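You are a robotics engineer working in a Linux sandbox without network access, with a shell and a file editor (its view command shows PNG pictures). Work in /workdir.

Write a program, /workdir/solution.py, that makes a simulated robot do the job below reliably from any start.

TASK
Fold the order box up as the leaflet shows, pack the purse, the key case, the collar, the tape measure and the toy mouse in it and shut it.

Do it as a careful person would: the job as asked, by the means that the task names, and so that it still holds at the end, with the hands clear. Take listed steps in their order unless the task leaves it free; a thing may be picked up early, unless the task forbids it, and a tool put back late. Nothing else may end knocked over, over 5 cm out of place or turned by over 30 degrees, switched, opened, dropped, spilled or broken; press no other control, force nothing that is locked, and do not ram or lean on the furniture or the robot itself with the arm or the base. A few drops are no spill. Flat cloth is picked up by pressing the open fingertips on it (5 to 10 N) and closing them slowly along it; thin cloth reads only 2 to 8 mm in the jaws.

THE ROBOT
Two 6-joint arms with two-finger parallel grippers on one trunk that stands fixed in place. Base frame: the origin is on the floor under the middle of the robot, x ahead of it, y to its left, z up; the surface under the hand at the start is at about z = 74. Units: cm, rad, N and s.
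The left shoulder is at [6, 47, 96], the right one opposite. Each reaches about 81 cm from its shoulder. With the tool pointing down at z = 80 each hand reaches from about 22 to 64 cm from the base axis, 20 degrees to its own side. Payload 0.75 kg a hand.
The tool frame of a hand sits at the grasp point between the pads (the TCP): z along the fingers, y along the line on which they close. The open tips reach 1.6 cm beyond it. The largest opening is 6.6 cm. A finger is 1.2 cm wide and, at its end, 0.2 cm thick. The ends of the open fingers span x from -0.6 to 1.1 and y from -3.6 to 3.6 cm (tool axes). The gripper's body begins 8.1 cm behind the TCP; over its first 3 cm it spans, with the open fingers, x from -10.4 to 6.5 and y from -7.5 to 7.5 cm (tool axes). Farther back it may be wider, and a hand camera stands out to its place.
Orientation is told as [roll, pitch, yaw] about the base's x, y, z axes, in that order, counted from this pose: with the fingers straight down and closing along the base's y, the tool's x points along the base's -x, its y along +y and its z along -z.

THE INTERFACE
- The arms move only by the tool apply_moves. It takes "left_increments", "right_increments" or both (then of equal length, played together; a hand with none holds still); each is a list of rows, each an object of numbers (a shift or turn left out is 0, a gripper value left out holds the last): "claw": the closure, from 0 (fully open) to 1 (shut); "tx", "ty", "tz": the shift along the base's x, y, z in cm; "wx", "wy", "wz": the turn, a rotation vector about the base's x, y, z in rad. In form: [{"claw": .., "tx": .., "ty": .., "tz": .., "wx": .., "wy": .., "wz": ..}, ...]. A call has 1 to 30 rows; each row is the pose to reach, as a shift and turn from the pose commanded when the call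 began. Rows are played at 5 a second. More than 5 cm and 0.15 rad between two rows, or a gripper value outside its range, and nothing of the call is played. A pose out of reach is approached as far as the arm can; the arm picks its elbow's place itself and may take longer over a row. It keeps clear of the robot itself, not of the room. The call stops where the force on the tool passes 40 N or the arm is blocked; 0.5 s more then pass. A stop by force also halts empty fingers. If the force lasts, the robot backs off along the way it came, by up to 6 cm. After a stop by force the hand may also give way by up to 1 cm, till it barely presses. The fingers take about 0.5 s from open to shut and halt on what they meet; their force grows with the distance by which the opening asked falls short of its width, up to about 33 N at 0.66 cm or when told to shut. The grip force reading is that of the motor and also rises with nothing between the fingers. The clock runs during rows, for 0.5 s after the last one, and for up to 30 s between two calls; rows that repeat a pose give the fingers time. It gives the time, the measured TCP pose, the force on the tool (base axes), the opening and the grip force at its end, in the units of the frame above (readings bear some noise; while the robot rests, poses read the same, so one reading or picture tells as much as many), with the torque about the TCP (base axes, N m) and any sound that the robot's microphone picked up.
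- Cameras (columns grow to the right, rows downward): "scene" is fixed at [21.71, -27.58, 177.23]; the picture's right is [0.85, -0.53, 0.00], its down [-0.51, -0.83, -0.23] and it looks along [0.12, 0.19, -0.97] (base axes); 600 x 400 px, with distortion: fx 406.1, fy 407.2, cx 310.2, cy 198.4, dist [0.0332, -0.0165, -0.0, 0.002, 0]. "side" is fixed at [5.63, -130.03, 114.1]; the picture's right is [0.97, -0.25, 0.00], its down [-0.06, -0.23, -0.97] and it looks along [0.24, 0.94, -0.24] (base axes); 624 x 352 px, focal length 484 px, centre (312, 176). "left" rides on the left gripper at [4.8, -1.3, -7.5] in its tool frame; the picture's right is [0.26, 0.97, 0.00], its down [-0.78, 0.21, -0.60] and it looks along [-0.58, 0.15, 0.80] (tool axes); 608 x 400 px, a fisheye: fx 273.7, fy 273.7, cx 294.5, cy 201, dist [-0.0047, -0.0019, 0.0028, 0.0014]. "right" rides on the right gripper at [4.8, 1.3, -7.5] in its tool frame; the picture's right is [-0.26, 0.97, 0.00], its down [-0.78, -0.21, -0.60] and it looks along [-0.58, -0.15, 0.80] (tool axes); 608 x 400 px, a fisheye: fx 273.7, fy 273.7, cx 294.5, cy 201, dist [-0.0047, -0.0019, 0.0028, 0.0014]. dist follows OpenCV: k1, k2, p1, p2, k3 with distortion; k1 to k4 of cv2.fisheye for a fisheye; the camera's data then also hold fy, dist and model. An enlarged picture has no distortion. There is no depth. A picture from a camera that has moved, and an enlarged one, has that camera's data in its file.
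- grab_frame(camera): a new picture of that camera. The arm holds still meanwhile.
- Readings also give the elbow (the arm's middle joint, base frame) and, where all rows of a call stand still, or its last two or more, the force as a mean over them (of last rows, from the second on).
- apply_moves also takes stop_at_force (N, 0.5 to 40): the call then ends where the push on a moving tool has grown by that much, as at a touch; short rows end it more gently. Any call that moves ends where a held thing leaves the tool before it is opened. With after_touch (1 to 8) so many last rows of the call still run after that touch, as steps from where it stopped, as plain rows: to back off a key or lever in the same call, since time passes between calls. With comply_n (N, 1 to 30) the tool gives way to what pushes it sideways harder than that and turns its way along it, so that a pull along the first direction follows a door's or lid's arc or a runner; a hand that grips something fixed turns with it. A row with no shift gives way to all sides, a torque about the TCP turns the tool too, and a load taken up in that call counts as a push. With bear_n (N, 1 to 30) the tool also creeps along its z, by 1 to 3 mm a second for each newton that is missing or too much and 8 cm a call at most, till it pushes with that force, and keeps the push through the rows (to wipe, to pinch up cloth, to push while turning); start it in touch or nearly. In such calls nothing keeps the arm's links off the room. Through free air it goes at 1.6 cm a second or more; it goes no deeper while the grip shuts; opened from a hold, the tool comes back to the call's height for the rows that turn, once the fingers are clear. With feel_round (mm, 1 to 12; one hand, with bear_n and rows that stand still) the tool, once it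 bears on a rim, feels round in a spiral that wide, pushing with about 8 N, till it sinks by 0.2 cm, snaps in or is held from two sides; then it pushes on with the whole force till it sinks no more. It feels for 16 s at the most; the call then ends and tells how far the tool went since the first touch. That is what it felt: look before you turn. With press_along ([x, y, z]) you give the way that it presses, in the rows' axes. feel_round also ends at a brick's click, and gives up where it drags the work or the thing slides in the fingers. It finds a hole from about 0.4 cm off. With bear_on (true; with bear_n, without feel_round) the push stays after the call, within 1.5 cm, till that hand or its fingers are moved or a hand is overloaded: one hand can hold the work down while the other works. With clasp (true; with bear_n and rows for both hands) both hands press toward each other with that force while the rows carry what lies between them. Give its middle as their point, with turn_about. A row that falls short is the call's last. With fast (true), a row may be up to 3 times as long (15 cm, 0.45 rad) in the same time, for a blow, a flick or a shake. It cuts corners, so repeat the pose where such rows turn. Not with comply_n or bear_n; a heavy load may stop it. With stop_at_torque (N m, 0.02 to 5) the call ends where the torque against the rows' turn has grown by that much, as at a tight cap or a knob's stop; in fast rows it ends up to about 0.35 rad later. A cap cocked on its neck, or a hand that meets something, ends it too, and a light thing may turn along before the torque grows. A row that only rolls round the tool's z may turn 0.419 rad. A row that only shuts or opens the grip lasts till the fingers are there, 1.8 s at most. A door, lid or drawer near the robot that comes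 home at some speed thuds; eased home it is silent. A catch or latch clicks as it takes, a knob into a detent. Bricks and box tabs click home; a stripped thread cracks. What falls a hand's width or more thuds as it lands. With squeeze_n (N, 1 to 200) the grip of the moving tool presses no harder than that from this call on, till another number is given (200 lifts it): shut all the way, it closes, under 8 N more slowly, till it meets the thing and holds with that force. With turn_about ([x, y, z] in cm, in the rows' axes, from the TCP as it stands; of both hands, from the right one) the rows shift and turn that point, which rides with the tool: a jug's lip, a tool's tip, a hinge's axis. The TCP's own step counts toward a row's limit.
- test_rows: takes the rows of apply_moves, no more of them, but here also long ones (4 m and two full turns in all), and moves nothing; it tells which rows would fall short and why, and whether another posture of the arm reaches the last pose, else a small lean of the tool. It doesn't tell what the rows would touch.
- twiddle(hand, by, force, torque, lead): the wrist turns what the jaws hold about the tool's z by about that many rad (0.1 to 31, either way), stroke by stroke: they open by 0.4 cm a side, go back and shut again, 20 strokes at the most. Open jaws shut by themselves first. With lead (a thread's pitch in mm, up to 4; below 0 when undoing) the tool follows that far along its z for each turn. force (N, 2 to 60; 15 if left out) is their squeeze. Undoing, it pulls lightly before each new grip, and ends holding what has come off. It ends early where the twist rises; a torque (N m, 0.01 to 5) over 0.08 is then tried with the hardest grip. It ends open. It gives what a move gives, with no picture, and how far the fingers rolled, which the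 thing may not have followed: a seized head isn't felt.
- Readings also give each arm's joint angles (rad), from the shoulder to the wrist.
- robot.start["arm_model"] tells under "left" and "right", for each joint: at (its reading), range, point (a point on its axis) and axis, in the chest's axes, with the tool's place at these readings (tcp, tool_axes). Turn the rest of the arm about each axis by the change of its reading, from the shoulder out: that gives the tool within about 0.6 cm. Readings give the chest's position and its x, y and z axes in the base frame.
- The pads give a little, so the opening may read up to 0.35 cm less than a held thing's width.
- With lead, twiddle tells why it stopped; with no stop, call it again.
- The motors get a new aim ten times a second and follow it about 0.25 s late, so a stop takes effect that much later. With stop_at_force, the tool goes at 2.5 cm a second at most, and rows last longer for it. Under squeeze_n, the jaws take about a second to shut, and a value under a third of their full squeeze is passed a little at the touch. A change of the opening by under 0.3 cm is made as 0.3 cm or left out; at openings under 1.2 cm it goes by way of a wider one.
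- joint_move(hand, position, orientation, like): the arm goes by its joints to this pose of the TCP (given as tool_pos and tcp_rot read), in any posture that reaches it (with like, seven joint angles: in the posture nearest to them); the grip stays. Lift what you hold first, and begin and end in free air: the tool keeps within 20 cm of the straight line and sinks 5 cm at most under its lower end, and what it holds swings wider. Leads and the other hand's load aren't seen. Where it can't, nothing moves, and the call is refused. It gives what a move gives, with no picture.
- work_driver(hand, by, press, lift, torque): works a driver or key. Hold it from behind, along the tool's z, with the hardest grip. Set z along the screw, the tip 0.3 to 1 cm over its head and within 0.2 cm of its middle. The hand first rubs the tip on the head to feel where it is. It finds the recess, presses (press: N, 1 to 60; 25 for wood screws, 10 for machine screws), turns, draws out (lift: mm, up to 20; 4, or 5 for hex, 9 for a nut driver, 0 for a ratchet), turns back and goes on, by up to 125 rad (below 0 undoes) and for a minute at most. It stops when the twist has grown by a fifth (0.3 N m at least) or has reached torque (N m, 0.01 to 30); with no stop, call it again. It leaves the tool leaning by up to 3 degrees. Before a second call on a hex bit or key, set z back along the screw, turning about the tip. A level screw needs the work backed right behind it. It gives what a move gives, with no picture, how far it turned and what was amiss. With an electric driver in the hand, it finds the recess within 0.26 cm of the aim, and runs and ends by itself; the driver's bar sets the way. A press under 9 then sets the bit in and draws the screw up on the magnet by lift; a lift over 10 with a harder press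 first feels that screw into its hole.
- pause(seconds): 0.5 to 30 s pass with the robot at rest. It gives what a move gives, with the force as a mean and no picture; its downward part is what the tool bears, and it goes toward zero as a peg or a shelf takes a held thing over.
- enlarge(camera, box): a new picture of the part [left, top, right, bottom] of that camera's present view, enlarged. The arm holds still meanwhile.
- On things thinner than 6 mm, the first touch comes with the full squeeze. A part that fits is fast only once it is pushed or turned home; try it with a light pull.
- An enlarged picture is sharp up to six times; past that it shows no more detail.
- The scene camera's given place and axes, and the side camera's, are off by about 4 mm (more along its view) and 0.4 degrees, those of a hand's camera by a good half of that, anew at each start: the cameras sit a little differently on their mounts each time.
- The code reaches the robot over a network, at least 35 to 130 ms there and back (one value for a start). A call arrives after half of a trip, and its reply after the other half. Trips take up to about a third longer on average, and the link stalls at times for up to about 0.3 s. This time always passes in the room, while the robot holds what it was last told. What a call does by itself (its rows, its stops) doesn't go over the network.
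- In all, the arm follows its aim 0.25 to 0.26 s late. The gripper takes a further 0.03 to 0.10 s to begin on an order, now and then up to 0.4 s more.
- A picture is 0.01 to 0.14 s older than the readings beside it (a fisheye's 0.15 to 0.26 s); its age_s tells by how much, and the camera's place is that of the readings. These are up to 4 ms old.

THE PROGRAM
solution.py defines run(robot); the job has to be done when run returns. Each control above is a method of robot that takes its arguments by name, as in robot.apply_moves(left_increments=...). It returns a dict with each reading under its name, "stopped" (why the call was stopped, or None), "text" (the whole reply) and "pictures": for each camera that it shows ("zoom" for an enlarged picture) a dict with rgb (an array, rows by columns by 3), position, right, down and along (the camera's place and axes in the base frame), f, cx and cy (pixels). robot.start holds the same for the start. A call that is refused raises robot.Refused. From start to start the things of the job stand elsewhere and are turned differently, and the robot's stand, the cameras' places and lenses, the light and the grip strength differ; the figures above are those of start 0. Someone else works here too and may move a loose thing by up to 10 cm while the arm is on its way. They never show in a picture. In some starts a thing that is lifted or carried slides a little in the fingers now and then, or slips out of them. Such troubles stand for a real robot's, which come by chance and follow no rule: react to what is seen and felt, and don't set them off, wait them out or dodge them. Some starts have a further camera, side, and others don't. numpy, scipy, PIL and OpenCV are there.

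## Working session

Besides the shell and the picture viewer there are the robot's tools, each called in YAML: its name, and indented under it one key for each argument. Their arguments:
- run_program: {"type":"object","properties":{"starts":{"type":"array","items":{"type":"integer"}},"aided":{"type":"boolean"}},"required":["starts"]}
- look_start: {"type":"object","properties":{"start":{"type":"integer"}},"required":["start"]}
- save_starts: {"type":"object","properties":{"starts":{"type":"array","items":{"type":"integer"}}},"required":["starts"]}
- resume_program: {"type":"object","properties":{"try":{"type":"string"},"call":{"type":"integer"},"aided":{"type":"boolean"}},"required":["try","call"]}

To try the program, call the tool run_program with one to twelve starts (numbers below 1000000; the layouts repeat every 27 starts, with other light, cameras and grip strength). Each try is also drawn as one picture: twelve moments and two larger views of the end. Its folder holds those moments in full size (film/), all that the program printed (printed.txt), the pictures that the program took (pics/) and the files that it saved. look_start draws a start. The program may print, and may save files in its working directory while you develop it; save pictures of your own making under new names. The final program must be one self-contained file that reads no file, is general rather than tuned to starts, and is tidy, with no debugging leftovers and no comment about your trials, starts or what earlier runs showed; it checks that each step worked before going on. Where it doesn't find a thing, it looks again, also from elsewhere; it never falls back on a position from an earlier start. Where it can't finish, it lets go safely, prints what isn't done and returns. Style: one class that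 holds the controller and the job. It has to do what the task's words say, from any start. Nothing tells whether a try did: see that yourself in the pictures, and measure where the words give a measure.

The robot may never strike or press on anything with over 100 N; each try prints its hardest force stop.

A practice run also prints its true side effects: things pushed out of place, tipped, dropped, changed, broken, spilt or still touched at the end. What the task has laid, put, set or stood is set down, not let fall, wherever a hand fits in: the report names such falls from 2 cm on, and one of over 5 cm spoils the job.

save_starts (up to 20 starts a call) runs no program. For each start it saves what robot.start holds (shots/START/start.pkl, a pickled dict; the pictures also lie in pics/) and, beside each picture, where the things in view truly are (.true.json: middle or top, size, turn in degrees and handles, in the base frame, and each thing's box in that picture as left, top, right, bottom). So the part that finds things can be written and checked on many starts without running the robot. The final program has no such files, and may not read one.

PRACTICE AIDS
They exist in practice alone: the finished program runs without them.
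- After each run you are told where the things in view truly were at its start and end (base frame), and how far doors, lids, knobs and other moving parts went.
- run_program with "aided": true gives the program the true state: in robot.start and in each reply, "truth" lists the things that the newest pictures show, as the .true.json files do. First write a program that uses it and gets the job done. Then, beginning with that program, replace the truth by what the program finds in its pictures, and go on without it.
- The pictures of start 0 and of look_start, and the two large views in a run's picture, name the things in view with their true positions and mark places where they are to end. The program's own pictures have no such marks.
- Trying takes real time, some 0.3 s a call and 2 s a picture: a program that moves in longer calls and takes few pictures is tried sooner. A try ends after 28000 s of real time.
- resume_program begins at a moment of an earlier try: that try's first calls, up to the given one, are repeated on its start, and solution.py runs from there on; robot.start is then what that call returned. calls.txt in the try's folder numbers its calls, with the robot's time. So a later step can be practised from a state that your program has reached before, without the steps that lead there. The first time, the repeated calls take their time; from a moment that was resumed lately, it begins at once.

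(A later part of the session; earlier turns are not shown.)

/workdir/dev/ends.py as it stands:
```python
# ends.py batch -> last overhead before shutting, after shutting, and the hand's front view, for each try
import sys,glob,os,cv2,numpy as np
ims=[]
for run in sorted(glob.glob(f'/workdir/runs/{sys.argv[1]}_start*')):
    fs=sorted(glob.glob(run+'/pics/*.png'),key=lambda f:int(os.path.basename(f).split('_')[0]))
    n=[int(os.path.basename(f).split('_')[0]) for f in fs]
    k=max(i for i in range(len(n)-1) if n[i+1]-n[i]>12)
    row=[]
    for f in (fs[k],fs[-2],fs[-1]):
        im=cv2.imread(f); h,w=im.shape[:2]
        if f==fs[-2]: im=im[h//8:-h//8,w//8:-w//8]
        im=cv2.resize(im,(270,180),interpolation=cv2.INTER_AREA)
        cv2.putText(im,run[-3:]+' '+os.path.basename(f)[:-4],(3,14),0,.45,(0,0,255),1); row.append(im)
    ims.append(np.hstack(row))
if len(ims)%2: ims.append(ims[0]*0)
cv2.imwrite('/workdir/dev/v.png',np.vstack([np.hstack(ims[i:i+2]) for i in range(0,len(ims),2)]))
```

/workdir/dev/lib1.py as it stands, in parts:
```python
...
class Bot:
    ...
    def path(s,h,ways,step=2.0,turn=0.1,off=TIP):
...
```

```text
truly, at the end (base frame, cm): order box middle [39.3, 5.0, 74.1], turned -180.0 degrees; purse middle [34.3, 1.9, 75.1], turned 0.0 degrees; order box inside top [39.3, 4.9, 74.2], turned -180.0 degrees; key case middle [43.6, 1.8, 75.1], turned -180.0 degrees; collar middle [34.7, 8.0, 75.0], turned 93.0 degrees; tape measure middle [43.6, 7.8, 75.0], turned -18.0 degrees; toy mouse middle [38.9, 5.4, 75.1], turned -91.0 degrees; oil bottle middle [27.3, -63.3, 77.9], turned -90.0 degrees; thumb nut middle [33.8, 44.0, 74.8], turned -90.0 degrees; end stop middle [33.8, 53.2, 74.7], turned -90.0 degrees; brass h type middle [33.8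, 35.5, 75.1], turned -90.0 degrees; brass paw type middle [33.8, 30.0, 75.1], turned -90.0 degrees; dubbin tin middle [27.3, -70.5, 75.4], turned -90.0 degrees; brass e type middle [41.8, 30.0, 75.1], turned -90.0 degrees; type holder middle [47.8, 49.5, 76.0], turned -90.0 degrees; brass s type middle [49.8, 30.0, 75.1], turned -90.0 degrees
truly, parts that move: order box right side turns from 90 (shut) to 0 (open) degrees: 0 at the start, 0 to 150.4 on the way, 89.8 at the end; order box right front ear turns from 90 (shut) to 0 (open) degrees: -0 at the start, -29 to 153.9 on the way, 89.6 at the end; order box inner wall turns from 90 (shut) to 0 (open) degrees: -0 at the start, -0.2 to 98.1 on the way, 91.1 at the end; order box right back ear turns from 90 (shut) to 0 (open) degrees: 0 at the start, -28.9 to 154.4 on the way, 89.5 at the end; order box front wall turns from 90 (shut) to 0 (open) degrees: -0 at the start, -0.2 to 90.5 on the way, 89.5 at the end; order box lid flap turns from 90 (shut) to 0 (open) degrees: 0 at the start, 0 to 124.6 on the way, 85.8 at the end; order box right lid wing turns from 90 (shut) to 0 (open) degrees: 0 at the start, 0 to 158.2 on the way, 92.3 at the end; order box wall top turns from 90 (shut) to 0 (open) degrees: -0 at the start, -0.2 to 99.7 on the way, 88.2 at the end
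The box is folded, packed and shut.

start 184: the program ran to its end; ended at 1240 s after 590 calls; force stops 0; side effects: none; picture: runs/131_start184/film.png
truly, at the start (base frame, cm): order box middle [38.1, -2.8, 74.1], turned -177.0 degrees; purse middle [35.9, 19.2, 75.1], turned 79.0 degrees; order box inside top [38.1, -2.9, 74.2], turned -177.0 degrees; key case middle [56.8, 24.5, 74.9], turned 167.0 degrees; collar middle [28.4, 17.1, 75.0], turned 121.0 degrees; tape measure middle [61.3, 9.1, 74.8], turned -179.0 degrees; toy mouse middle [42.7, 18.5, 75.0], turned -14.0 degrees; brass h type middle [33.8, 30.5, 75.1], turned -90.0 degrees; brass paw type middle [33.8, 25.0, 75.1], turned -90.0 degrees; brass e type middle [41.8, 25.0, 75.1], turned -90.0 degrees; thumb nut middle [33.8, 39.0, 74.8], turned -90.0 degrees; brass s type middle [49.8, 25.0, 75.1], turned -90.0 degrees; order box inner wall middle [37.1, 14.2, 74.1], turned to -0.0 degrees (shut 90.0, open 0.0); order box wall top middle [37.3, 11.3, 74.1], turned to -0.0 degrees (shut 90.0, open 0.0); type holder middle [47.8, 44.5, 76.0], turned -90.0 degrees; end stop middle [33.8, 48.2, 74.7], turned -90.0 degrees
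truly, at the end (base frame, cm): order box middle [39.1, 5.6, 74.1], turned -179.0 degrees; purse middle [34.1, 2.3, 75.1], turned 91.0 degrees; order box inside top [39.1, 5.5, 74.2], turned -179.0 degrees; key case middle [43.1, 2.5, 75.1], turned -177.0 degrees; collar middle [34.6, 8.7, 75.0], turned 123.0 degrees; tape measure middle [43.3, 8.4, 75.0], turned -148.0 degrees; toy mouse middle [39.0, 5.5, 75.1], turned -87.0 degrees; end stop middle [33.8, 48.2, 74.7], turned -90.0 degrees; thumb nut middle [33.8, 39.0, 74.8], turned -90.0 degrees; oil bottle middle [27.3, -68.3, 77.9], turned -90.0 degrees; brass h type middle [33.8, 30.5, 75.1], turned -90.0 degrees; type holder middle [47.8, 44.5, 76.0], turned -90.0 degrees; brass paw type middle [33.8, 25.0, 75.1], turned -90.0 degrees; dubbin tin middle [27.3, -75.5, 75.4], turned -90.0 degrees; brass e type middle [41.8, 25.0, 75.1], turned -90.0 degrees; order box wall top middle [38.9, 13.8, 79.5], turned to 88.3 degrees (shut 90.0, open 0.0)
truly, parts that move: order box inner wall turns from 90 (shut) to 0 (open) degrees: -0 at the start, -0.2 to 105.6 on the way, 90.9 at the end; order box wall top turns from 90 (shut) to 0 (open) degrees: -0 at the start, -0.3 to 99.6 on the way, 88.3 at the end; order box lid flap turns from 90 (shut) to 0 (open) degrees: 0 at the start, 0 to 119.3 on the way, 85.7 at the end; order box right front ear turns from 90 (shut) to 0 (open) degrees: -0 at the start, -27.7 to 154.7 on the way, 89.6 at the end; order box front wall turns from 90 (shut) to 0 (open) degrees: -0 at the start, -0.2 to 90.5 on the way, 89.5 at the end; order box right side turns from 90 (shut) to 0 (open) degrees: 0 at the start, 0 to 149.2 on the way, 89.8 at the end; order box left front ear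 turns from 90 (shut) to 0 (open) degrees: -0 at the start, -39.2 to 152.2 on the way, 89.6 at the end; order box left side turns from 90 (shut) to 0 (open) degrees: -0 at the start, -0 to 152.6 on the way, 89.7 at the end
The box is folded, packed and shut.

start 185: the program ran to its end; ended at 1190 s after 555 calls; force stops 0; side effects: none; picture: runs/131_start185/film.png
truly, at the start (base frame, cm): order box middle [45.0, -1.7, 74.1], turned -180.0 degrees; purse middle [48.9, 27.1, 74.9], turned 50.0 degrees; order box inside top [45.0, -1.8, 74.2], turned -180.0 degrees; key case middle [32.9, 24.3, 74.9], turned -98.0 degrees; collar middle [24.8, 24.8, 74.8], turned 130.0 degrees; tape measure middle [40.2, 25.7, 74.8], turned 151.0 degrees; toy mouse middle [58.0, 17.0, 74.9], turned 175.0 degrees; order box right side middle [33.2, -1.7, 74.1], turned to 0.0 degrees (shut 90.0, open 0.0); order box right front ear middle [33.2, 9.4, 74.1], turned to -0.0 degrees (shut 90.0, open 0.0); order box right back ear middle [33.2, -12.8, 74.1], turned to 0.0 degrees (shut 90.0, open 0.0); order box front wall middle [45.0, 9.4, 74.1], turned to -0.0 degrees (shut 90.0, open 0.0); order box wall top middle [45.0, 12.4, 74.1], turned to -0.0 degrees (shut 90.0, open 0.0); order box back wall middle [45.0, -12.9, 74.1], turned to -0.0 degrees (shut 90.0, open 0.0); order box inner wall middle [45.0, 15.3, 74.1], turned to -0.0 degrees (shut 90.0, open 0.0); brass paw type middle [28.8, 35.0, 75.1], turned -90.0 degrees; brass e type middle [36.8, 35.0, 75.1], turned -90.0 degrees
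truly, at the end (base frame, cm): order box middle [39.4, 4.8, 74.1], turned -179.0 degrees; purse middle [34.2, 1.7, 75.1], turned 1.0 degrees; order box inside top [39.4, 4.6, 74.2], turned -179.0 degrees; key case middle [43.3, 1.7, 75.1], turned -178.0 degrees; collar middle [34.3, 7.6, 75.0], turned 131.0 degrees; tape measure middle [43.3, 8.1, 75.0], turned 153.0 degrees; toy mouse middle [39.0, 5.0, 75.1], turned 90.0 degrees; oil bottle middle [22.3, -58.3, 77.9], turned -90.0 degrees; thumb nut middle [28.8, 49.0, 74.8], turned -90.0 degrees; brass h type middle [28.8, 40.5, 75.1], turned -90.0 degrees; brass paw type middle [28.8, 35.0, 75.1], turned -90.0 degrees; dubbin tin middle [22.3, -65.5, 75.4], turned -90.0 degrees; end stop middle [28.8, 58.2, 74.7], turned -90.0 degrees; brass e type middle [36.8, 35.0, 75.1], turned -90.0 degrees; type holder middle [42.8, 54.5, 76.0], turned -90.0 degrees; brass s type middle [44.8, 35.0, 75.1], turned -90.0 degrees
truly, parts that move: order box right side turns from 90 (shut) to 0 (open) degrees: 0 at the start, 0 to 151 on the way, 89.8 at the end; order box right front ear turns from 90 (shut) to 0 (open) degrees: -0 at the start, -31.7 to 155.9 on the way, 89.6 at the end; order box right back ear turns from 90 (shut) to 0 (open) degrees: 0 at the start, -31.6 to 154.3 on the way, 89.5 at the end; order box front wall turns from 90 (shut) to 0 (open) degrees: -0 at the start, -0.2 to 90.5 on the way, 89.5 at the end; order box wall top turns from 90 (shut) to 0 (open) degrees: -0 at the start, -0.3 to 98.7 on the way, 88.1 at the end; order box back wall turns from 90 (shut) to 0 (open) degrees: -0 at the start, -0.2 to 90.5 on the way, 87.9 at the end; order box inner wall turns from 90 (shut) to 0 (open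) degrees: -0 at the start, -0.2 to 104.9 on the way, 91.2 at the end; order box left front ear turns from 90 (shut) to 0 (open) degrees: -0 at the start, -31 to 152.4 on the way, 89.6 at the end
The box is folded, packed and shut.

start 189: the program ran to its end; ended at 1373 s after 627 calls; force stops 1, the hardest at 40 N; side effects: none; picture: runs/131_start189/film.png
truly, at the start (base frame, cm): order box middle [34.2, -14.9, 74.1], turned 160.0 degrees; purse middle [45.5, 7.7, 74.9], turned -47.0 degrees; order box inside top [34.1, -15.1, 74.2], turned 160.0 degrees; key case middle [55.5, 11.6, 74.9], turned 132.0 degrees; collar middle [27.6, 8.1, 74.8], turned -20.0 degrees; tape measure middle [31.4, 16.1, 74.8], turned 159.0 degrees; toy mouse middle [38.3, 19.6, 74.9], turned -2.0 degrees; brass s type middle [44.8, 25.0, 75.1], turned -90.0 degrees; brass e type middle [36.8, 25.0, 75.1], turned -90.0 degrees; order box front wall middle [38.0, -4.5, 74.1], turned to -0.0 degrees (shut 90.0, open 0.0); order box right side middle [23.1, -10.9, 74.1], turned to -0.0 degrees (shut 90.0, open 0.0); order box wall top middle [39.1, -1.7, 74.1], turned to -0.0 degrees (shut 90.0, open 0.0); order box right front ear middle [27.0, -0.4, 74.1], turned to -0.0 degrees (shut 90.0, open 0.0); brass paw type middle [28.8, 25.0, 75.1], turned -90.0 degrees; brass h type middle [28.8, 30.5, 75.1], turned -90.0 degrees; order box inner wall middle [40.1, 1.0, 74.1], turned to -0.0 degrees (shut 90.0, open 0.0)
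truly, at the end (base frame, cm): order box middle [38.9, 5.7, 74.1], turned -180.0 degrees; purse middle [33.5, 2.8, 75.1], turned 0.0 degrees; order box inside top [38.9, 5.6, 74.2], turned -180.0 degrees; key case middle [43.3, 2.5, 75.1], turned 180.0 degrees; collar middle [34.3, 8.5, 75.0], turned 4.0 degrees; tape measure middle [42.7, 8.9, 75.0], turned 169.0 degrees; toy mouse middle [38.5, 5.6, 75.1], turned -90.0 degrees; end stop middle [28.8, 48.2, 74.7], turned -90.0 degrees; thumb nut middle [28.8, 39.0, 74.8], turned -90.0 degrees; oil bottle middle [22.3, -68.3, 77.9], turned -90.0 degrees; brass h type middle [28.8, 30.5, 75.1], turned -90.0 degrees; type holder middle [42.8, 44.5, 76.0], turned -90.0 degrees; brass paw type middle [28.8, 25.0, 75.1], turned -90.0 degrees; dubbin tin middle [22.3, -75.5, 75.4], turned -90.0 degrees; brass e type middle [36.8, 25.0, 75.1], turned -90.0 degrees; brass s type middle [44.8, 25.0, 75.1], turned -90.0 degrees
truly, parts that move: order box front wall turns from 90 (shut) to 0 (open) degrees: -0 at the start, -0.2 to 90.5 on the way, 89.5 at the end; order box right side turns from 90 (shut) to 0 (open) degrees: -0 at the start, -0 to 147.8 on the way, 89.3 at the end; order box wall top turns from 90 (shut) to 0 (open) degrees: -0 at the start, -0.1 to 99 on the way, 87.8 at the end; order box right front ear turns from 90 (shut) to 0 (open) degrees: -0 at the start, -24.4 to 155.7 on the way, 89.6 at the end; order box inner wall turns from 90 (shut) to 0 (open) degrees: -0 at the start, -0.1 to 105.5 on the way, 91.4 at the end; order box lid flap turns from 90 (shut) to 0 (open) degrees: 0 at the start, 0 to 121.4 on the way, 86.8 at the end; order box left lid wing turns from 90 (shut) to 0 (open) degrees: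 0 at the start, 0 to 172 on the way, 100.4 at the end; order box lid turns from 90 (shut) to 0 (open) degrees: 0 at the start, -7.2 to 93.2 on the way, 93.2 at the end
Trying again, as a move was stopped: stopped in row 8 (right hand): the force on the tool passed its limit at 40 N (the readings are from after the stop); the commanded pose is now the measured one.
The box is folded, packed and shut.

start 191: the program ran to its end; ended at 1334 s after 625 calls; force stops 0; side effects: none; picture: runs/131_start191/film.png
truly, at the start (base frame, cm): order box middle [31.0, -14.0, 74.1], turned 178.0 degrees; purse middle [32.9, 9.6, 74.9], turned 117.0 degrees; order box inside top [31.0, -14.1, 74.2], turned 178.0 degrees; key case middle [53.1, 6.6, 74.9], turned -153.0 degrees; collar middle [33.8, 1.6, 75.0], turned -94.0 degrees; tape measure middle [57.3, -8.4, 74.8], turned -54.0 degrees; toy mouse middle [24.0, 9.2, 74.9], turned -5.0 degrees; brass e type middle [36.8, 15.0, 75.1], turned -90.0 degrees; brass paw type middle [28.8, 15.0, 75.1], turned -90.0 degrees; order box left side middle [42.8, -14.4, 74.1], turned to 0.0 degrees (shut 90.0, open 0.0); order box back wall middle [30.6, -25.1, 74.1], turned to -0.0 degrees (shut 90.0, open 0.0); brass h type middle [28.8, 20.5, 75.1], turned -90.0 degrees; order box front wall middle [31.4, -2.8, 74.1], turned to -0.0 degrees (shut 90.0, open 0.0); order box inner wall middle [31.6, 3.0, 74.1], turned to 0.0 degrees (shut 90.0, open 0.0); brass s type middle [44.8, 15.0, 75.1], turned -90.0 degrees; order box right side middle [19.2, -13.5, 74.1], turned to -0.0 degrees (shut 90.0, open 0.0)
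truly, at the end (base frame, cm): order box middle [38.6, 5.4, 74.1], turned -178.0 degrees; purse middle [33.0, 2.3, 75.1], turned -177.0 degrees; order box inside top [38.6, 5.2, 74.2], turned -178.0 degrees; key case middle [43.2, 2.4, 75.1], turned -179.0 degrees; collar middle [33.9, 8.3, 75.0], turned -128.0 degrees; tape measure middle [42.8, 8.5, 75.0], turned -44.0 degrees; toy mouse middle [38.3, 5.5, 75.1], turned -85.0 degrees; end stop middle [28.8, 38.2, 74.7], turned -90.0 degrees; thumb nut middle [28.8, 29.0, 74.8], turned -90.0 degrees; type holder middle [42.8, 34.5, 76.0], turned -90.0 degrees; oil bottle middle [22.3, -78.3, 77.9], turned -90.0 degrees; brass h type middle [28.8, 20.5, 75.1], turned -90.0 degrees; brass paw type middle [28.8, 15.0, 75.1], turned -90.0 degrees; order box wall top middle [38.3, 13.6, 79.5], turned to 88.2 degrees (shut 90.0, open 0.0); order box right front ear middle [32.1, 13.3, 76.8], turned to 89.6 degrees (shut 90.0, open 0.0); brass e type middle [36.8, 15.0, 75.1], turned -90.0 degrees
truly, parts that move: order box left side turns from 90 (shut) to 0 (open) degrees: 0 at the start, 0 to 149.2 on the way, 89.6 at the end; order box back wall turns from 90 (shut) to 0 (open) degrees: -0 at the start, -0.3 to 90.5 on the way, 87.9 at the end; order box front wall turns from 90 (shut) to 0 (open) degrees: -0 at the start, -0.2 to 90.5 on the way, 89.5 at the end; order box inner wall turns from 90 (shut) to 0 (open) degrees: 0 at the start, -0.2 to 96.4 on the way, 91 at the end; order box right side turns from 90 (shut) to 0 (open) degrees: -0 at the start, -0 to 151.3 on the way, 89.8 at the end; order box lid flap turns from 90 (shut) to 0 (open) degrees: 0 at the start, 0 to 115.8 on the way, 85.7 at the end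; order box lid turns from 90 (shut) to 0 (open) degrees: -0 at the start, -4.9 to 94.2 on the way, 94.2 at the end; order box right lid wing turns from 90 (shut) to 0 (open) degrees: 0 at the start, 0 to 158.8 on the way, 92.8 at the end
The box is folded, packed and shut.

start 194: the program ran to its end; ended at 1313 s after 616 calls; force stops 0; side effects: none; picture: runs/131_start194/film.png
truly, at the start (base frame, cm): order box middle [41.1, -21.2, 74.1], turned -159.0 degrees; purse middle [60.4, 11.0, 74.9], turned 95.0 degrees; order box inside top [41.1, -21.3, 74.2], turned -159.0 degrees; key case middle [41.7, 9.3, 74.9], turned -105.0 degrees; collar middle [49.9, 8.3, 74.8], turned 105.0 degrees; tape measure middle [31.2, 8.1, 74.8], turned -33.0 degrees; toy mouse middle [54.0, 0.8, 74.9], turned 112.0 degrees; brass paw type middle [33.8, 25.0, 75.1], turned -90.0 degrees; brass e type middle [41.8, 25.0, 75.1], turned -90.0 degrees; order box left side middle [52.1, -17.0, 74.1], turned to -0.0 degrees (shut 90.0, open 0.0); order box front wall middle [37.0, -10.8, 74.1], turned to -0.0 degrees (shut 90.0, open 0.0); order box back wall middle [45.1, -31.6, 74.1], turned to -0.0 degrees (shut 90.0, open 0.0); brass h type middle [33.8, 30.5, 75.1], turned -90.0 degrees; order box right side middle [30.1, -25.5, 74.1], turned to -0.0 degrees (shut 90.0, open 0.0); order box wall top middle [36.0, -8.1, 74.1], turned to -0.0 degrees (shut 90.0, open 0.0); brass s type middle [49.8, 25.0, 75.1], turned -90.0 degrees
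truly, at the end (base frame, cm): order box middle [38.6, 5.8, 74.1], turned -178.0 degrees; purse middle [33.6, 2.5, 75.1], turned 91.0 degrees; order box inside top [38.6, 5.7, 74.2], turned -178.0 degrees; key case middle [42.8, 2.6, 75.1], turned -177.0 degrees; collar middle [34.0, 8.7, 75.0], turned 111.0 degrees; tape measure middle [42.6, 8.7, 75.0], turned -21.0 degrees; toy mouse middle [38.1, 5.9, 75.1], turned 95.0 degrees; end stop middle [33.8, 48.2, 74.7], turned -90.0 degrees; thumb nut middle [33.8, 39.0, 74.8], turned -90.0 degrees; oil bottle middle [27.3, -68.3, 77.9], turned -90.0 degrees; brass h type middle [33.8, 30.5, 75.1], turned -90.0 degrees; type holder middle [47.8, 44.5, 76.0], turned -90.0 degrees; brass paw type middle [33.8, 25.0, 75.1], turned -90.0 degrees; dubbin tin middle [27.3, -75.5, 75.4], turned -90.0 degrees; brass e type middle [41.8, 25.0, 75.1], turned -90.0 degrees; order box wall top middle [38.4, 14.1, 79.5], turned to 88.0 degrees (shut 90.0, open 0.0)
truly, parts that move: order box left side turns from 90 (shut) to 0 (open) degrees: -0 at the start, -0 to 151.2 on the way, 89.8 at the end; order box front wall turns from 90 (shut) to 0 (open) degrees: -0 at the start, -0.2 to 90.5 on the way, 89.5 at the end; order box back wall turns from 90 (shut) to 0 (open) degrees: -0 at the start, -0.3 to 90.5 on the way, 87.9 at the end; order box right side turns from 90 (shut) to 0 (open) degrees: -0 at the start, -0 to 153.7 on the way, 89.8 at the end; order box wall top turns from 90 (shut) to 0 (open) degrees: -0 at the start, -0.1 to 99.6 on the way, 88 at the end; order box left front ear turns from 90 (shut) to 0 (open) degrees: -0 at the start, -32.4 to 154.1 on the way, 89.6 at the end; order box right lid wing turns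 from 90 (shut) to 0 (open) degrees: 0 at the start, 0 to 161.6 on the way, 94.4 at the end; order box right back ear turns from 90 (shut) to 0 (open) degrees: 0 at the start, -44.4 to 155.1 on the way, 89.6 at the end
Trying again, as the collar is not in the fingers.
The box is folded, packed and shut.

start 196: the program ran to its end; ended at 1489 s after 725 calls; force stops 0; side effects: none; picture: runs/131_start196/film.png
truly, at the start (base frame, cm): order box middle [34.5, -16.6, 74.1], turned 163.0 degrees; purse middle [34.1, 12.8, 74.9], turned -177.0 degrees; order box inside top [34.5, -16.7, 74.2], turned 163.0 degrees; key case middle [61.1, 8.1, 74.9], turned -131.0 degrees; collar middle [27.3, 1.3, 75.0], turned 4.0 degrees; tape measure middle [25.8, 10.2, 74.8], turned 127.0 degrees; toy mouse middle [50.9, 8.7, 74.9], turned 6.0 degrees; order box left side middle [45.8, -20.1, 74.1], turned to -0.0 degrees (shut 90.0, open 0.0); brass e type middle [36.8, 20.0, 75.1], turned -90.0 degrees; brass paw type middle [28.8, 20.0, 75.1], turned -90.0 degrees; order box front wall middle [37.8, -5.9, 74.1], turned to -0.0 degrees (shut 90.0, open 0.0); order box back wall middle [31.2, -27.2, 74.1], turned to -0.0 degrees (shut 90.0, open 0.0); order box inner wall middle [39.6, -0.3, 74.1], turned to 0.0 degrees (shut 90.0, open 0.0); order box left front ear middle [49.1, -9.4, 74.1], turned to -0.0 degrees (shut 90.0, open 0.0); brass s type middle [44.8, 20.0, 75.1], turned -90.0 degrees; order box wall top middle [38.7, -3.1, 74.1], turned to -0.0 degrees (shut 90.0, open 0.0)
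truly, at the end (base frame, cm): order box middle [39.2, 4.8, 74.1], turned 179.0 degrees; purse middle [34.4, 1.8, 75.1], turned 179.0 degrees; order box inside top [39.2, 4.7, 74.2], turned 179.0 degrees; key case middle [43.2, 1.4, 75.1], turned 179.0 degrees; collar middle [34.5, 7.6, 75.0], turned -10.0 degrees; tape measure middle [43.2, 7.6, 75.0], turned 92.0 degrees; toy mouse middle [38.9, 4.7, 75.1], turned 74.0 degrees; end stop middle [28.8, 43.2, 74.7], turned -90.0 degrees; thumb nut middle [28.8, 34.0, 74.8], turned -90.0 degrees; type holder middle [42.8, 39.5, 76.0], turned -90.0 degrees; oil bottle middle [22.3, -73.3, 77.9], turned -90.0 degrees; brass h type middle [28.8, 25.5, 75.1], turned -90.0 degrees; brass paw type middle [28.8, 20.0, 75.1], turned -90.0 degrees; brass e type middle [36.8, 20.0, 75.1], turned -90.0 degrees; dubbin tin middle [22.3, -80.5, 75.4], turned -90.0 degrees; brass s type middle [44.8, 20.0, 75.1], turned -90.0 degrees
truly, parts that move: order box left side turns from 90 (shut) to 0 (open) degrees: -0 at the start, -0 to 151.5 on the way, 89.8 at the end; order box front wall turns from 90 (shut) to 0 (open) degrees: -0 at the start, -0.2 to 90.5 on the way, 89.5 at the end; order box back wall turns from 90 (shut) to 0 (open) degrees: -0 at the start, -0.3 to 90.5 on the way, 87.9 at the end; order box inner wall turns from 90 (shut) to 0 (open) degrees: 0 at the start, -0.2 to 101.7 on the way, 90.8 at the end; order box left front ear turns from 90 (shut) to 0 (open) degrees: -0 at the start, -34 to 151.4 on the way, 89.6 at the end; order box wall top turns from 90 (shut) to 0 (open) degrees: -0 at the start, -0.2 to 98.9 on the way, 88.4 at the end; order box left back ear turns from 90 (shut) to 0 (open) degrees: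 0 at the start, -33.9 to 153.3 on the way, 89.5 at the end; order box lid flap turns from 90 (shut) to 0 (open) degrees: 0 at the start, 0 to 119.3 on the way, 86.1 at the end
The box is folded, packed and shut.

start 198: the program ran to its end; ended at 1204 s after 567 calls; force stops 0; side effects: none; picture: runs/131_start198/film.png
truly, at the start (base frame, cm): order box middle [32.7, -17.2, 74.1], turned 160.0 degrees; purse middle [41.8, 8.5, 74.9], turned -178.0 degrees; order box inside top [32.7, -17.3, 74.2], turned 160.0 degrees; key case middle [43.4, 18.1, 74.9], turned 5.0 degrees; collar middle [25.2, 20.1, 74.8], turned -68.0 degrees; tape measure middle [57.0, 13.1, 74.8], turned -50.0 degrees; toy mouse middle [56.8, 0.8, 74.9], turned -140.0 degrees; brass e type middle [36.8, 30.0, 75.1], turned -90.0 degrees; brass s type middle [44.8, 30.0, 75.1], turned -90.0 degrees; brass paw type middle [28.8, 30.0, 75.1], turned -90.0 degrees; order box front wall middle [36.5, -6.6, 74.1], turned to -0.0 degrees (shut 90.0, open 0.0); order box right side middle [21.6, -13.1, 74.1], turned to -0.0 degrees (shut 90.0, open 0.0); brass h type middle [28.8, 35.5, 75.1], turned -90.0 degrees; order box wall top middle [37.5, -3.9, 74.1], turned to -0.0 degrees (shut 90.0, open 0.0); order box left side middle [43.8, -21.2, 74.1], turned to -0.0 degrees (shut 90.0, open 0.0); order box back wall middle [28.9, -27.7, 74.1], turned to -0.0 degrees (shut 90.0, open 0.0)
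truly, at the end (base frame, cm): order box middle [39.0, 6.0, 74.1], turned -179.0 degrees; purse middle [34.0, 2.7, 75.1], turned -179.0 degrees; order box inside top [39.0, 5.9, 74.2], turned -179.0 degrees; key case middle [43.3, 2.9, 75.1], turned 1.0 degrees; collar middle [34.4, 9.1, 75.0], turned -68.0 degrees; tape measure middle [42.9, 8.9, 75.0], turned -48.0 degrees; toy mouse middle [38.7, 6.4, 75.1], turned -90.0 degrees; thumb nut middle [28.8, 44.0, 74.8], turned -90.0 degrees; oil bottle middle [22.3, -63.3, 77.9], turned -90.0 degrees; end stop middle [28.8, 53.2, 74.7], turned -90.0 degrees; brass h type middle [28.8, 35.5, 75.1], turned -90.0 degrees; brass paw type middle [28.8, 30.0, 75.1], turned -90.0 degrees; type holder middle [42.8, 49.5, 76.0], turned -90.0 degrees; brass e type middle [36.8, 30.0, 75.1], turned -90.0 degrees; dubbin tin middle [22.3, -70.5, 75.4], turned -90.0 degrees; brass s type middle [44.8, 30.0, 75.1], turned -90.0 degrees
truly, parts that move: order box front wall turns from 90 (shut) to 0 (open) degrees: -0 at the start, -0.2 to 90.5 on the way, 89.5 at the end; order box right side turns from 90 (shut) to 0 (open) degrees: -0 at the start, -0 to 150.1 on the way, 89.7 at the end; order box wall top turns from 90 (shut) to 0 (open) degrees: -0 at the start, -0.2 to 99.9 on the way, 88.1 at the end; order box left side turns from 90 (shut) to 0 (open) degrees: -0 at the start, -0 to 153.7 on the way, 89.8 at the end; order box back wall turns from 90 (shut) to 0 (open) degrees: -0 at the start, -0.2 to 90.5 on the way, 87.9 at the end; order box lid flap turns from 90 (shut) to 0 (open) degrees: 0 at the start, 0 to 122.2 on the way, 85.7 at the end; order box left lid wing turns from 90 (shut) to 0 (open) degrees: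 0 at the start, 0 to 168.4 on the way, 98.1 at the end; order box lid turns from 90 (shut) to 0 (open) degrees: -0 at the start, -5.1 to 94.3 on the way, 94.3 at the end
The box is folded, packed and shut.

start 200: the program ran to its end; ended at 1337 s after 633 calls; force stops 0; side effects: none; picture: runs/131_start200/film.png
truly, at the start (base frame, cm): order box middle [42.0, -13.2, 74.1], turned 174.0 degrees; purse middle [30.1, 19.1, 74.9], turned 159.0 degrees; order box inside top [41.9, -13.4, 74.2], turned 174.0 degrees; key case middle [60.1, 8.2, 74.9], turned 128.0 degrees; collar middle [39.5, 12.8, 74.8], turned -150.0 degrees; tape measure middle [29.3, 7.9, 74.8], turned -112.0 degrees; toy mouse middle [51.6, 15.4, 74.9], turned 7.0 degrees; brass e type middle [36.8, 25.0, 75.1], turned -90.0 degrees; brass s type middle [44.8, 25.0, 75.1], turned -90.0 degrees; brass paw type middle [28.8, 25.0, 75.1], turned -90.0 degrees; brass h type middle [28.8, 30.5, 75.1], turned -90.0 degrees; order box inner wall middle [43.8, 3.7, 74.1], turned to -0.0 degrees (shut 90.0, open 0.0); order box wall top middle [43.5, 0.8, 74.1], turned to -0.0 degrees (shut 90.0, open 0.0); order box right front ear middle [31.5, -0.9, 74.1], turned to -0.0 degrees (shut 90.0, open 0.0); order box front wall middle [43.2, -2.1, 74.1], turned to -0.0 degrees (shut 90.0, open 0.0); order box right side middle [30.2, -11.9, 74.1], turned to 0.0 degrees (shut 90.0, open 0.0)
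truly, at the end (base frame, cm): order box middle [37.9, 5.5, 74.1], turned -179.0 degrees; purse middle [33.1, 2.7, 75.1], turned -180.0 degrees; order box inside top [37.9, 5.4, 74.2], turned -179.0 degrees; key case middle [42.5, 2.3, 75.1], turned -179.0 degrees; collar middle [33.3, 8.5, 75.0], turned -143.0 degrees; tape measure middle [41.7, 8.5, 75.0], turned -108.0 degrees; toy mouse middle [37.5, 5.6, 75.1], turned 78.0 degrees; end stop middle [28.8, 48.2, 74.7], turned -90.0 degrees; thumb nut middle [28.8, 39.0, 74.8], turned -90.0 degrees; oil bottle middle [22.3, -68.3, 77.9], turned -90.0 degrees; brass h type middle [28.8, 30.5, 75.1], turned -90.0 degrees; type holder middle [42.8, 44.5, 76.0], turned -90.0 degrees; brass paw type middle [28.8, 25.0, 75.1], turned -90.0 degrees; dubbin tin middle [22.3, -75.5, 75.4], turned -90.0 degrees; brass e type middle [36.8, 25.0, 75.1], turned -90.0 degrees; brass s type middle [44.8, 25.0, 75.1], turned -90.0 degrees
truly, parts that move: order box inner wall turns from 90 (shut) to 0 (open) degrees: -0 at the start, -0.2 to 106.4 on the way, 91.4 at the end; order box wall top turns from 90 (shut) to 0 (open) degrees: -0 at the start, -0.2 to 100.4 on the way, 87.9 at the end; order box right front ear turns from 90 (shut) to 0 (open) degrees: -0 at the start, -25.7 to 154.4 on the way, 89.6 at the end; order box front wall turns from 90 (shut) to 0 (open) degrees: -0 at the start, -0.2 to 90.6 on the way, 89.5 at the end; order box right side turns from 90 (shut) to 0 (open) degrees: 0 at the start, 0 to 148.3 on the way, 89.5 at the end; order box lid flap turns from 90 (shut) to 0 (open) degrees: 0 at the start, 0 to 120.1 on the way, 85.7 at the end; order box right lid wing turns from 90 (shut) to 0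 (open) degrees: 0 at the start, 0 to 156.5 on the way, 91.8 at the end; order box left front ear turns from 90 (shut) to 0 (open) degrees: -0 at the start, -44.7 to 152 on the way, 89.6 at the end
Trying again, as a move was stopped: stopped in row 4 (left hand): the held thing left the tool; the commanded pose is now the measured one.
Trying again, as the toy mouse is not in the fingers.
The box is folded, packed and shut.
```

```bash
cd /workdir; python3 dev/ends.py 131; cmp solution.py dev/final_130.py && cmp solution.py runs/131_start200/solution.py && echo "same file as tested"; wc -l solution.py; grep -nE "truth|open\(|pickle|#D|import " solution.py; grep -n "print(" solution.py; grep -nE "^class |^def " solution.py | tr '\n' ' '; grep -niE "#.*(start [0-9]|trial|run [0-9]|earlier|debug)" solution.py
```

```text
same file as tested
1555 solution.py
6:import contextlib
7:import itertools
8:import re
9:from types import SimpleNamespace
11:import cv2
12:import numpy as np
13:from scipy import ndimage
14:from scipy.optimize import least_squares
15:from scipy.spatial.transform import Rotation
471:        print(f'Trying again, as {trouble}.')
788:    def footprint(self, panels):
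793:        return ndimage.distance_transform_edt(1 - self.footprint(self.panels())) / 2
836:            heights = np.maximum(heights, (corners[:, 2].max() - self.table) * self.footprint([corners]))
1547:                print(f'Stopped, as {trouble}. Still to do: {", ".join(what for what, _ in steps[done:])}.')
1551:        print('The box is folded, packed and shut.')
81:def spacing(): 98:class Trouble(Exception): 102:def unit(v): 106:def turn(rotvec): 110:def rotvec(matrix): 114:def axes(fingers, closing): 121:def project(cam, points): 139:def nudged(cam, change): 145:def plan(scale, low=(10, -75), high=(85, 55)): 150:def contrast(tint, light, size): 156:def match(values, pattern): 161:def sample(image, pixels): 167:class BoxJob: 1554:def run(robot): 
```

View /workdir/dev/v.png

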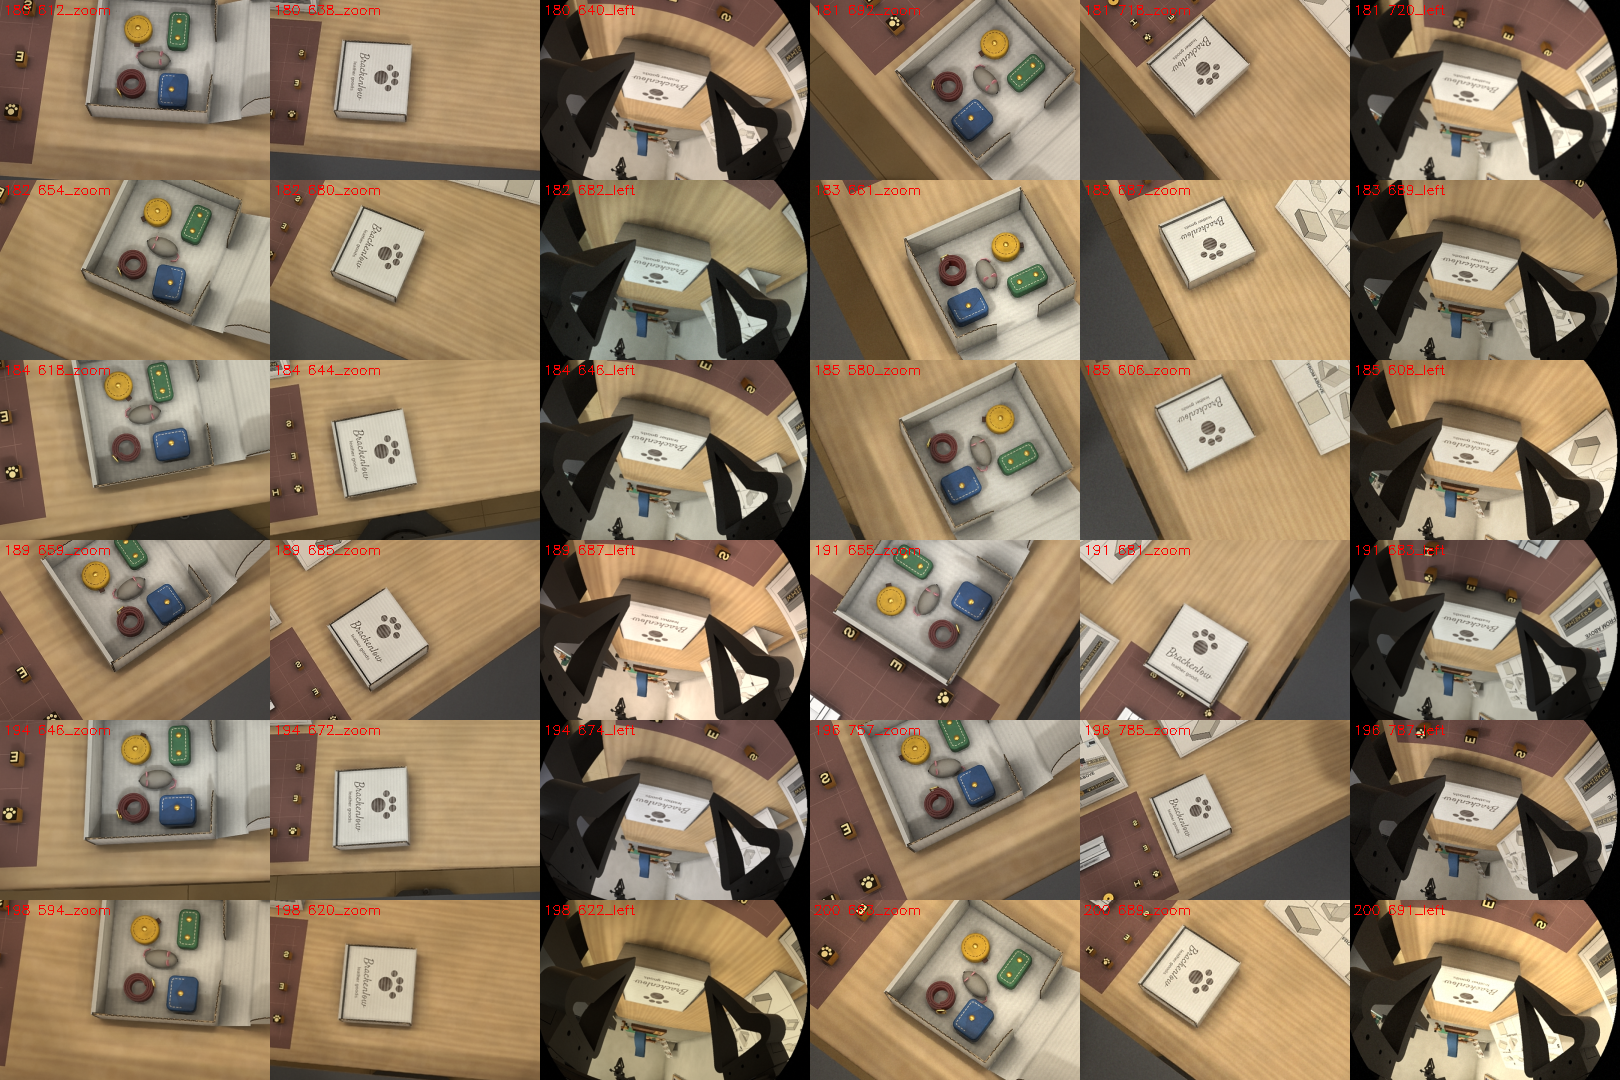

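```bash
cd /workdir; python3 - <<'E'
import glob,os,re,cv2,numpy as np
out=[]
for r in('131_start181','131_start200'):
    c=''.join({'apply_moves':'a','enlarge':'e','grab_frame':'g','pause':'p','joint_move':'J'}.get(l.split()[-1],'?') for l in open(f'runs/{r}/calls.txt'))
    print(r,re.sub('a{4,}',lambda m:f'<{len(m[0])}>',c[60:]))
    fs=sorted(glob.glob(f'runs/{r}/pics/*.png'),key=lambda f:int(os.path.basename(f).split('_')[0]))
    fs=[f for f in fs if not os.path.basename(f).startswith('000')]
    js=[m.start() for m in re.finditer('J',c)][2:]
    j=[k for k in js if 'g' in c[k-14:k] and 'p' not in c[k-20:k] and 'ag' in c[k-14:k] and c[k-1]=='a' and c[k-14:k].count('e')>=1][0]
    n=sum(x in 'eg' for x in c[:j]); print(js,j,n,len(fs),sum(x in 'eg' for x in c))
    out.append(np.hstack([cv2.putText(cv2.resize(cv2.imread(f),(450,300),interpolation=cv2.INTER_AREA),r[-3:]+' '+os.path.basename(f),(3,14),0,.5,(0,0,255)) for f in fs[n-2:n+2]]))
cv2.imwrite('dev/v.png',np.vstack(out))
E
```

```text
131_start181 <11>egeeeag<10>eeag<7>Jaeeeag<10>eeeag<10>eeJag<11>eag<10>eeeeeee<7>e<7>e<21>e<7>e<19>e<18>gae<19>e<7>e<21>gae<7>e<19>gae<7>e<19>eeeeeee<7>pagae<4>pagae<4>pagae<4>pagae<9>pagae<4>pagaeaaeeeeee<6>p<15>J<4>gaeaJaeeeeee<7>e<7>pagae<4>pagae<4>pagae<9>paaagaeaaapagaeaaeeag<10>eeeeag<10>eeeeag<10>eeeeag<10>eeeeag<10>eeeeeeeeeeee<19>paaaeeaga
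[99, 133, 462, 471] 99 27 144 144
131_start200 <11>egeeeag<10>eeag<10>eeeag<6>Jaeag<10>eeeeeeeJ<7>e<7>e<7>e<22>e<7>e<20>e<19>e<7>e<22>e<7>e<21>gae<7>e<20>eeeeeee<7>pagae<4>pagae<4>pagae<4>pagae<9>pagae<4>pagaeaaeeeeee<6>p<16>J<4>gaeaJaeeeeee<7>e<7>pagae<4>pagae<4>pagae<9>paaagaeaaapagaeaaeeag<6>eeag<10>eeeeag<11>eeeeag<10>eeeeag<10>eeeeag<10>eeeeeeeeeeee<19>paaaeeaga
[113, 135, 423, 432] 113 31 138 138
```

View /workdir/dev/v.png

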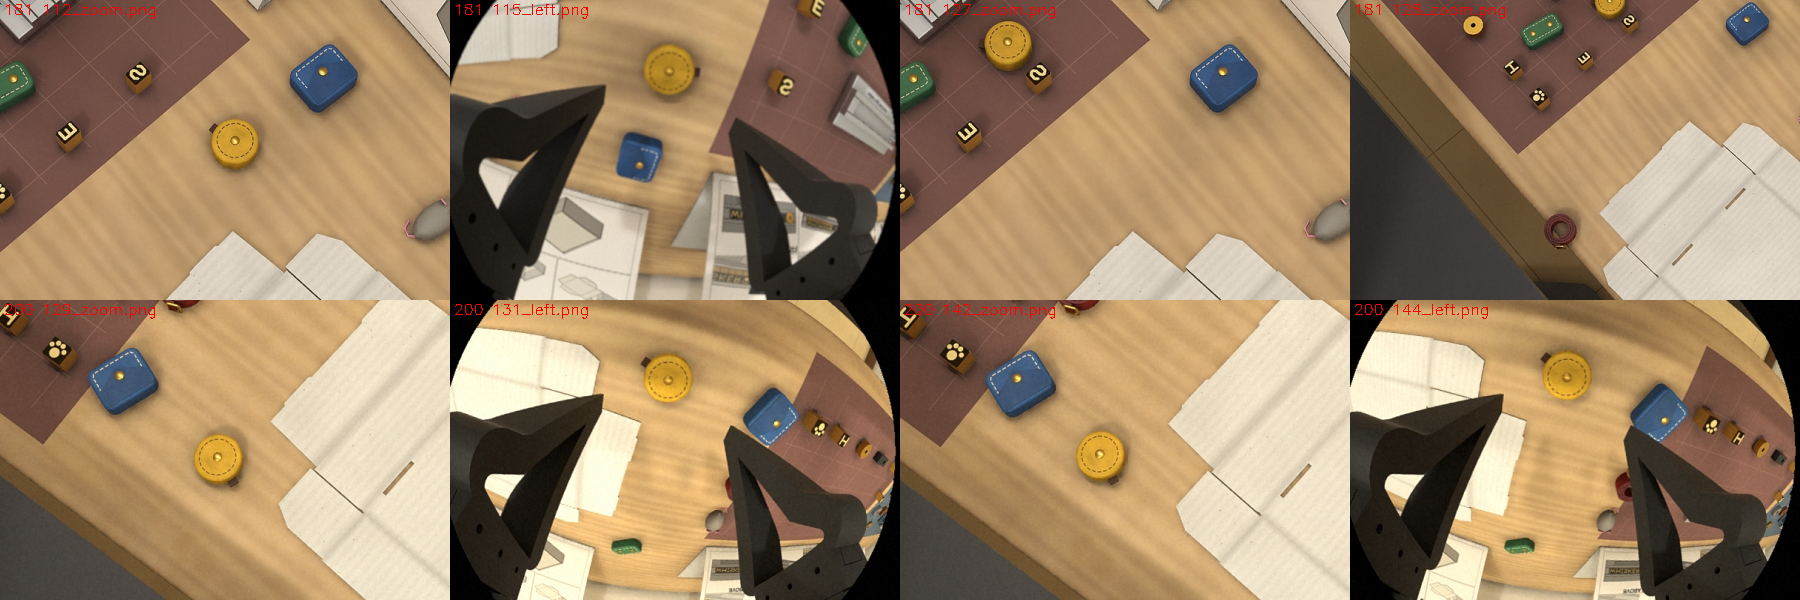

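```bash
cd /workdir && cmp solution.py dev/final_130.py && echo same && python -m py_compile solution.py && echo compiles && wc -l solution.py && grep -nE "open\(|pickle|truth|imwrite|\.save\(" solution.py | head
```

```text
same
compiles
1555 solution.py
```

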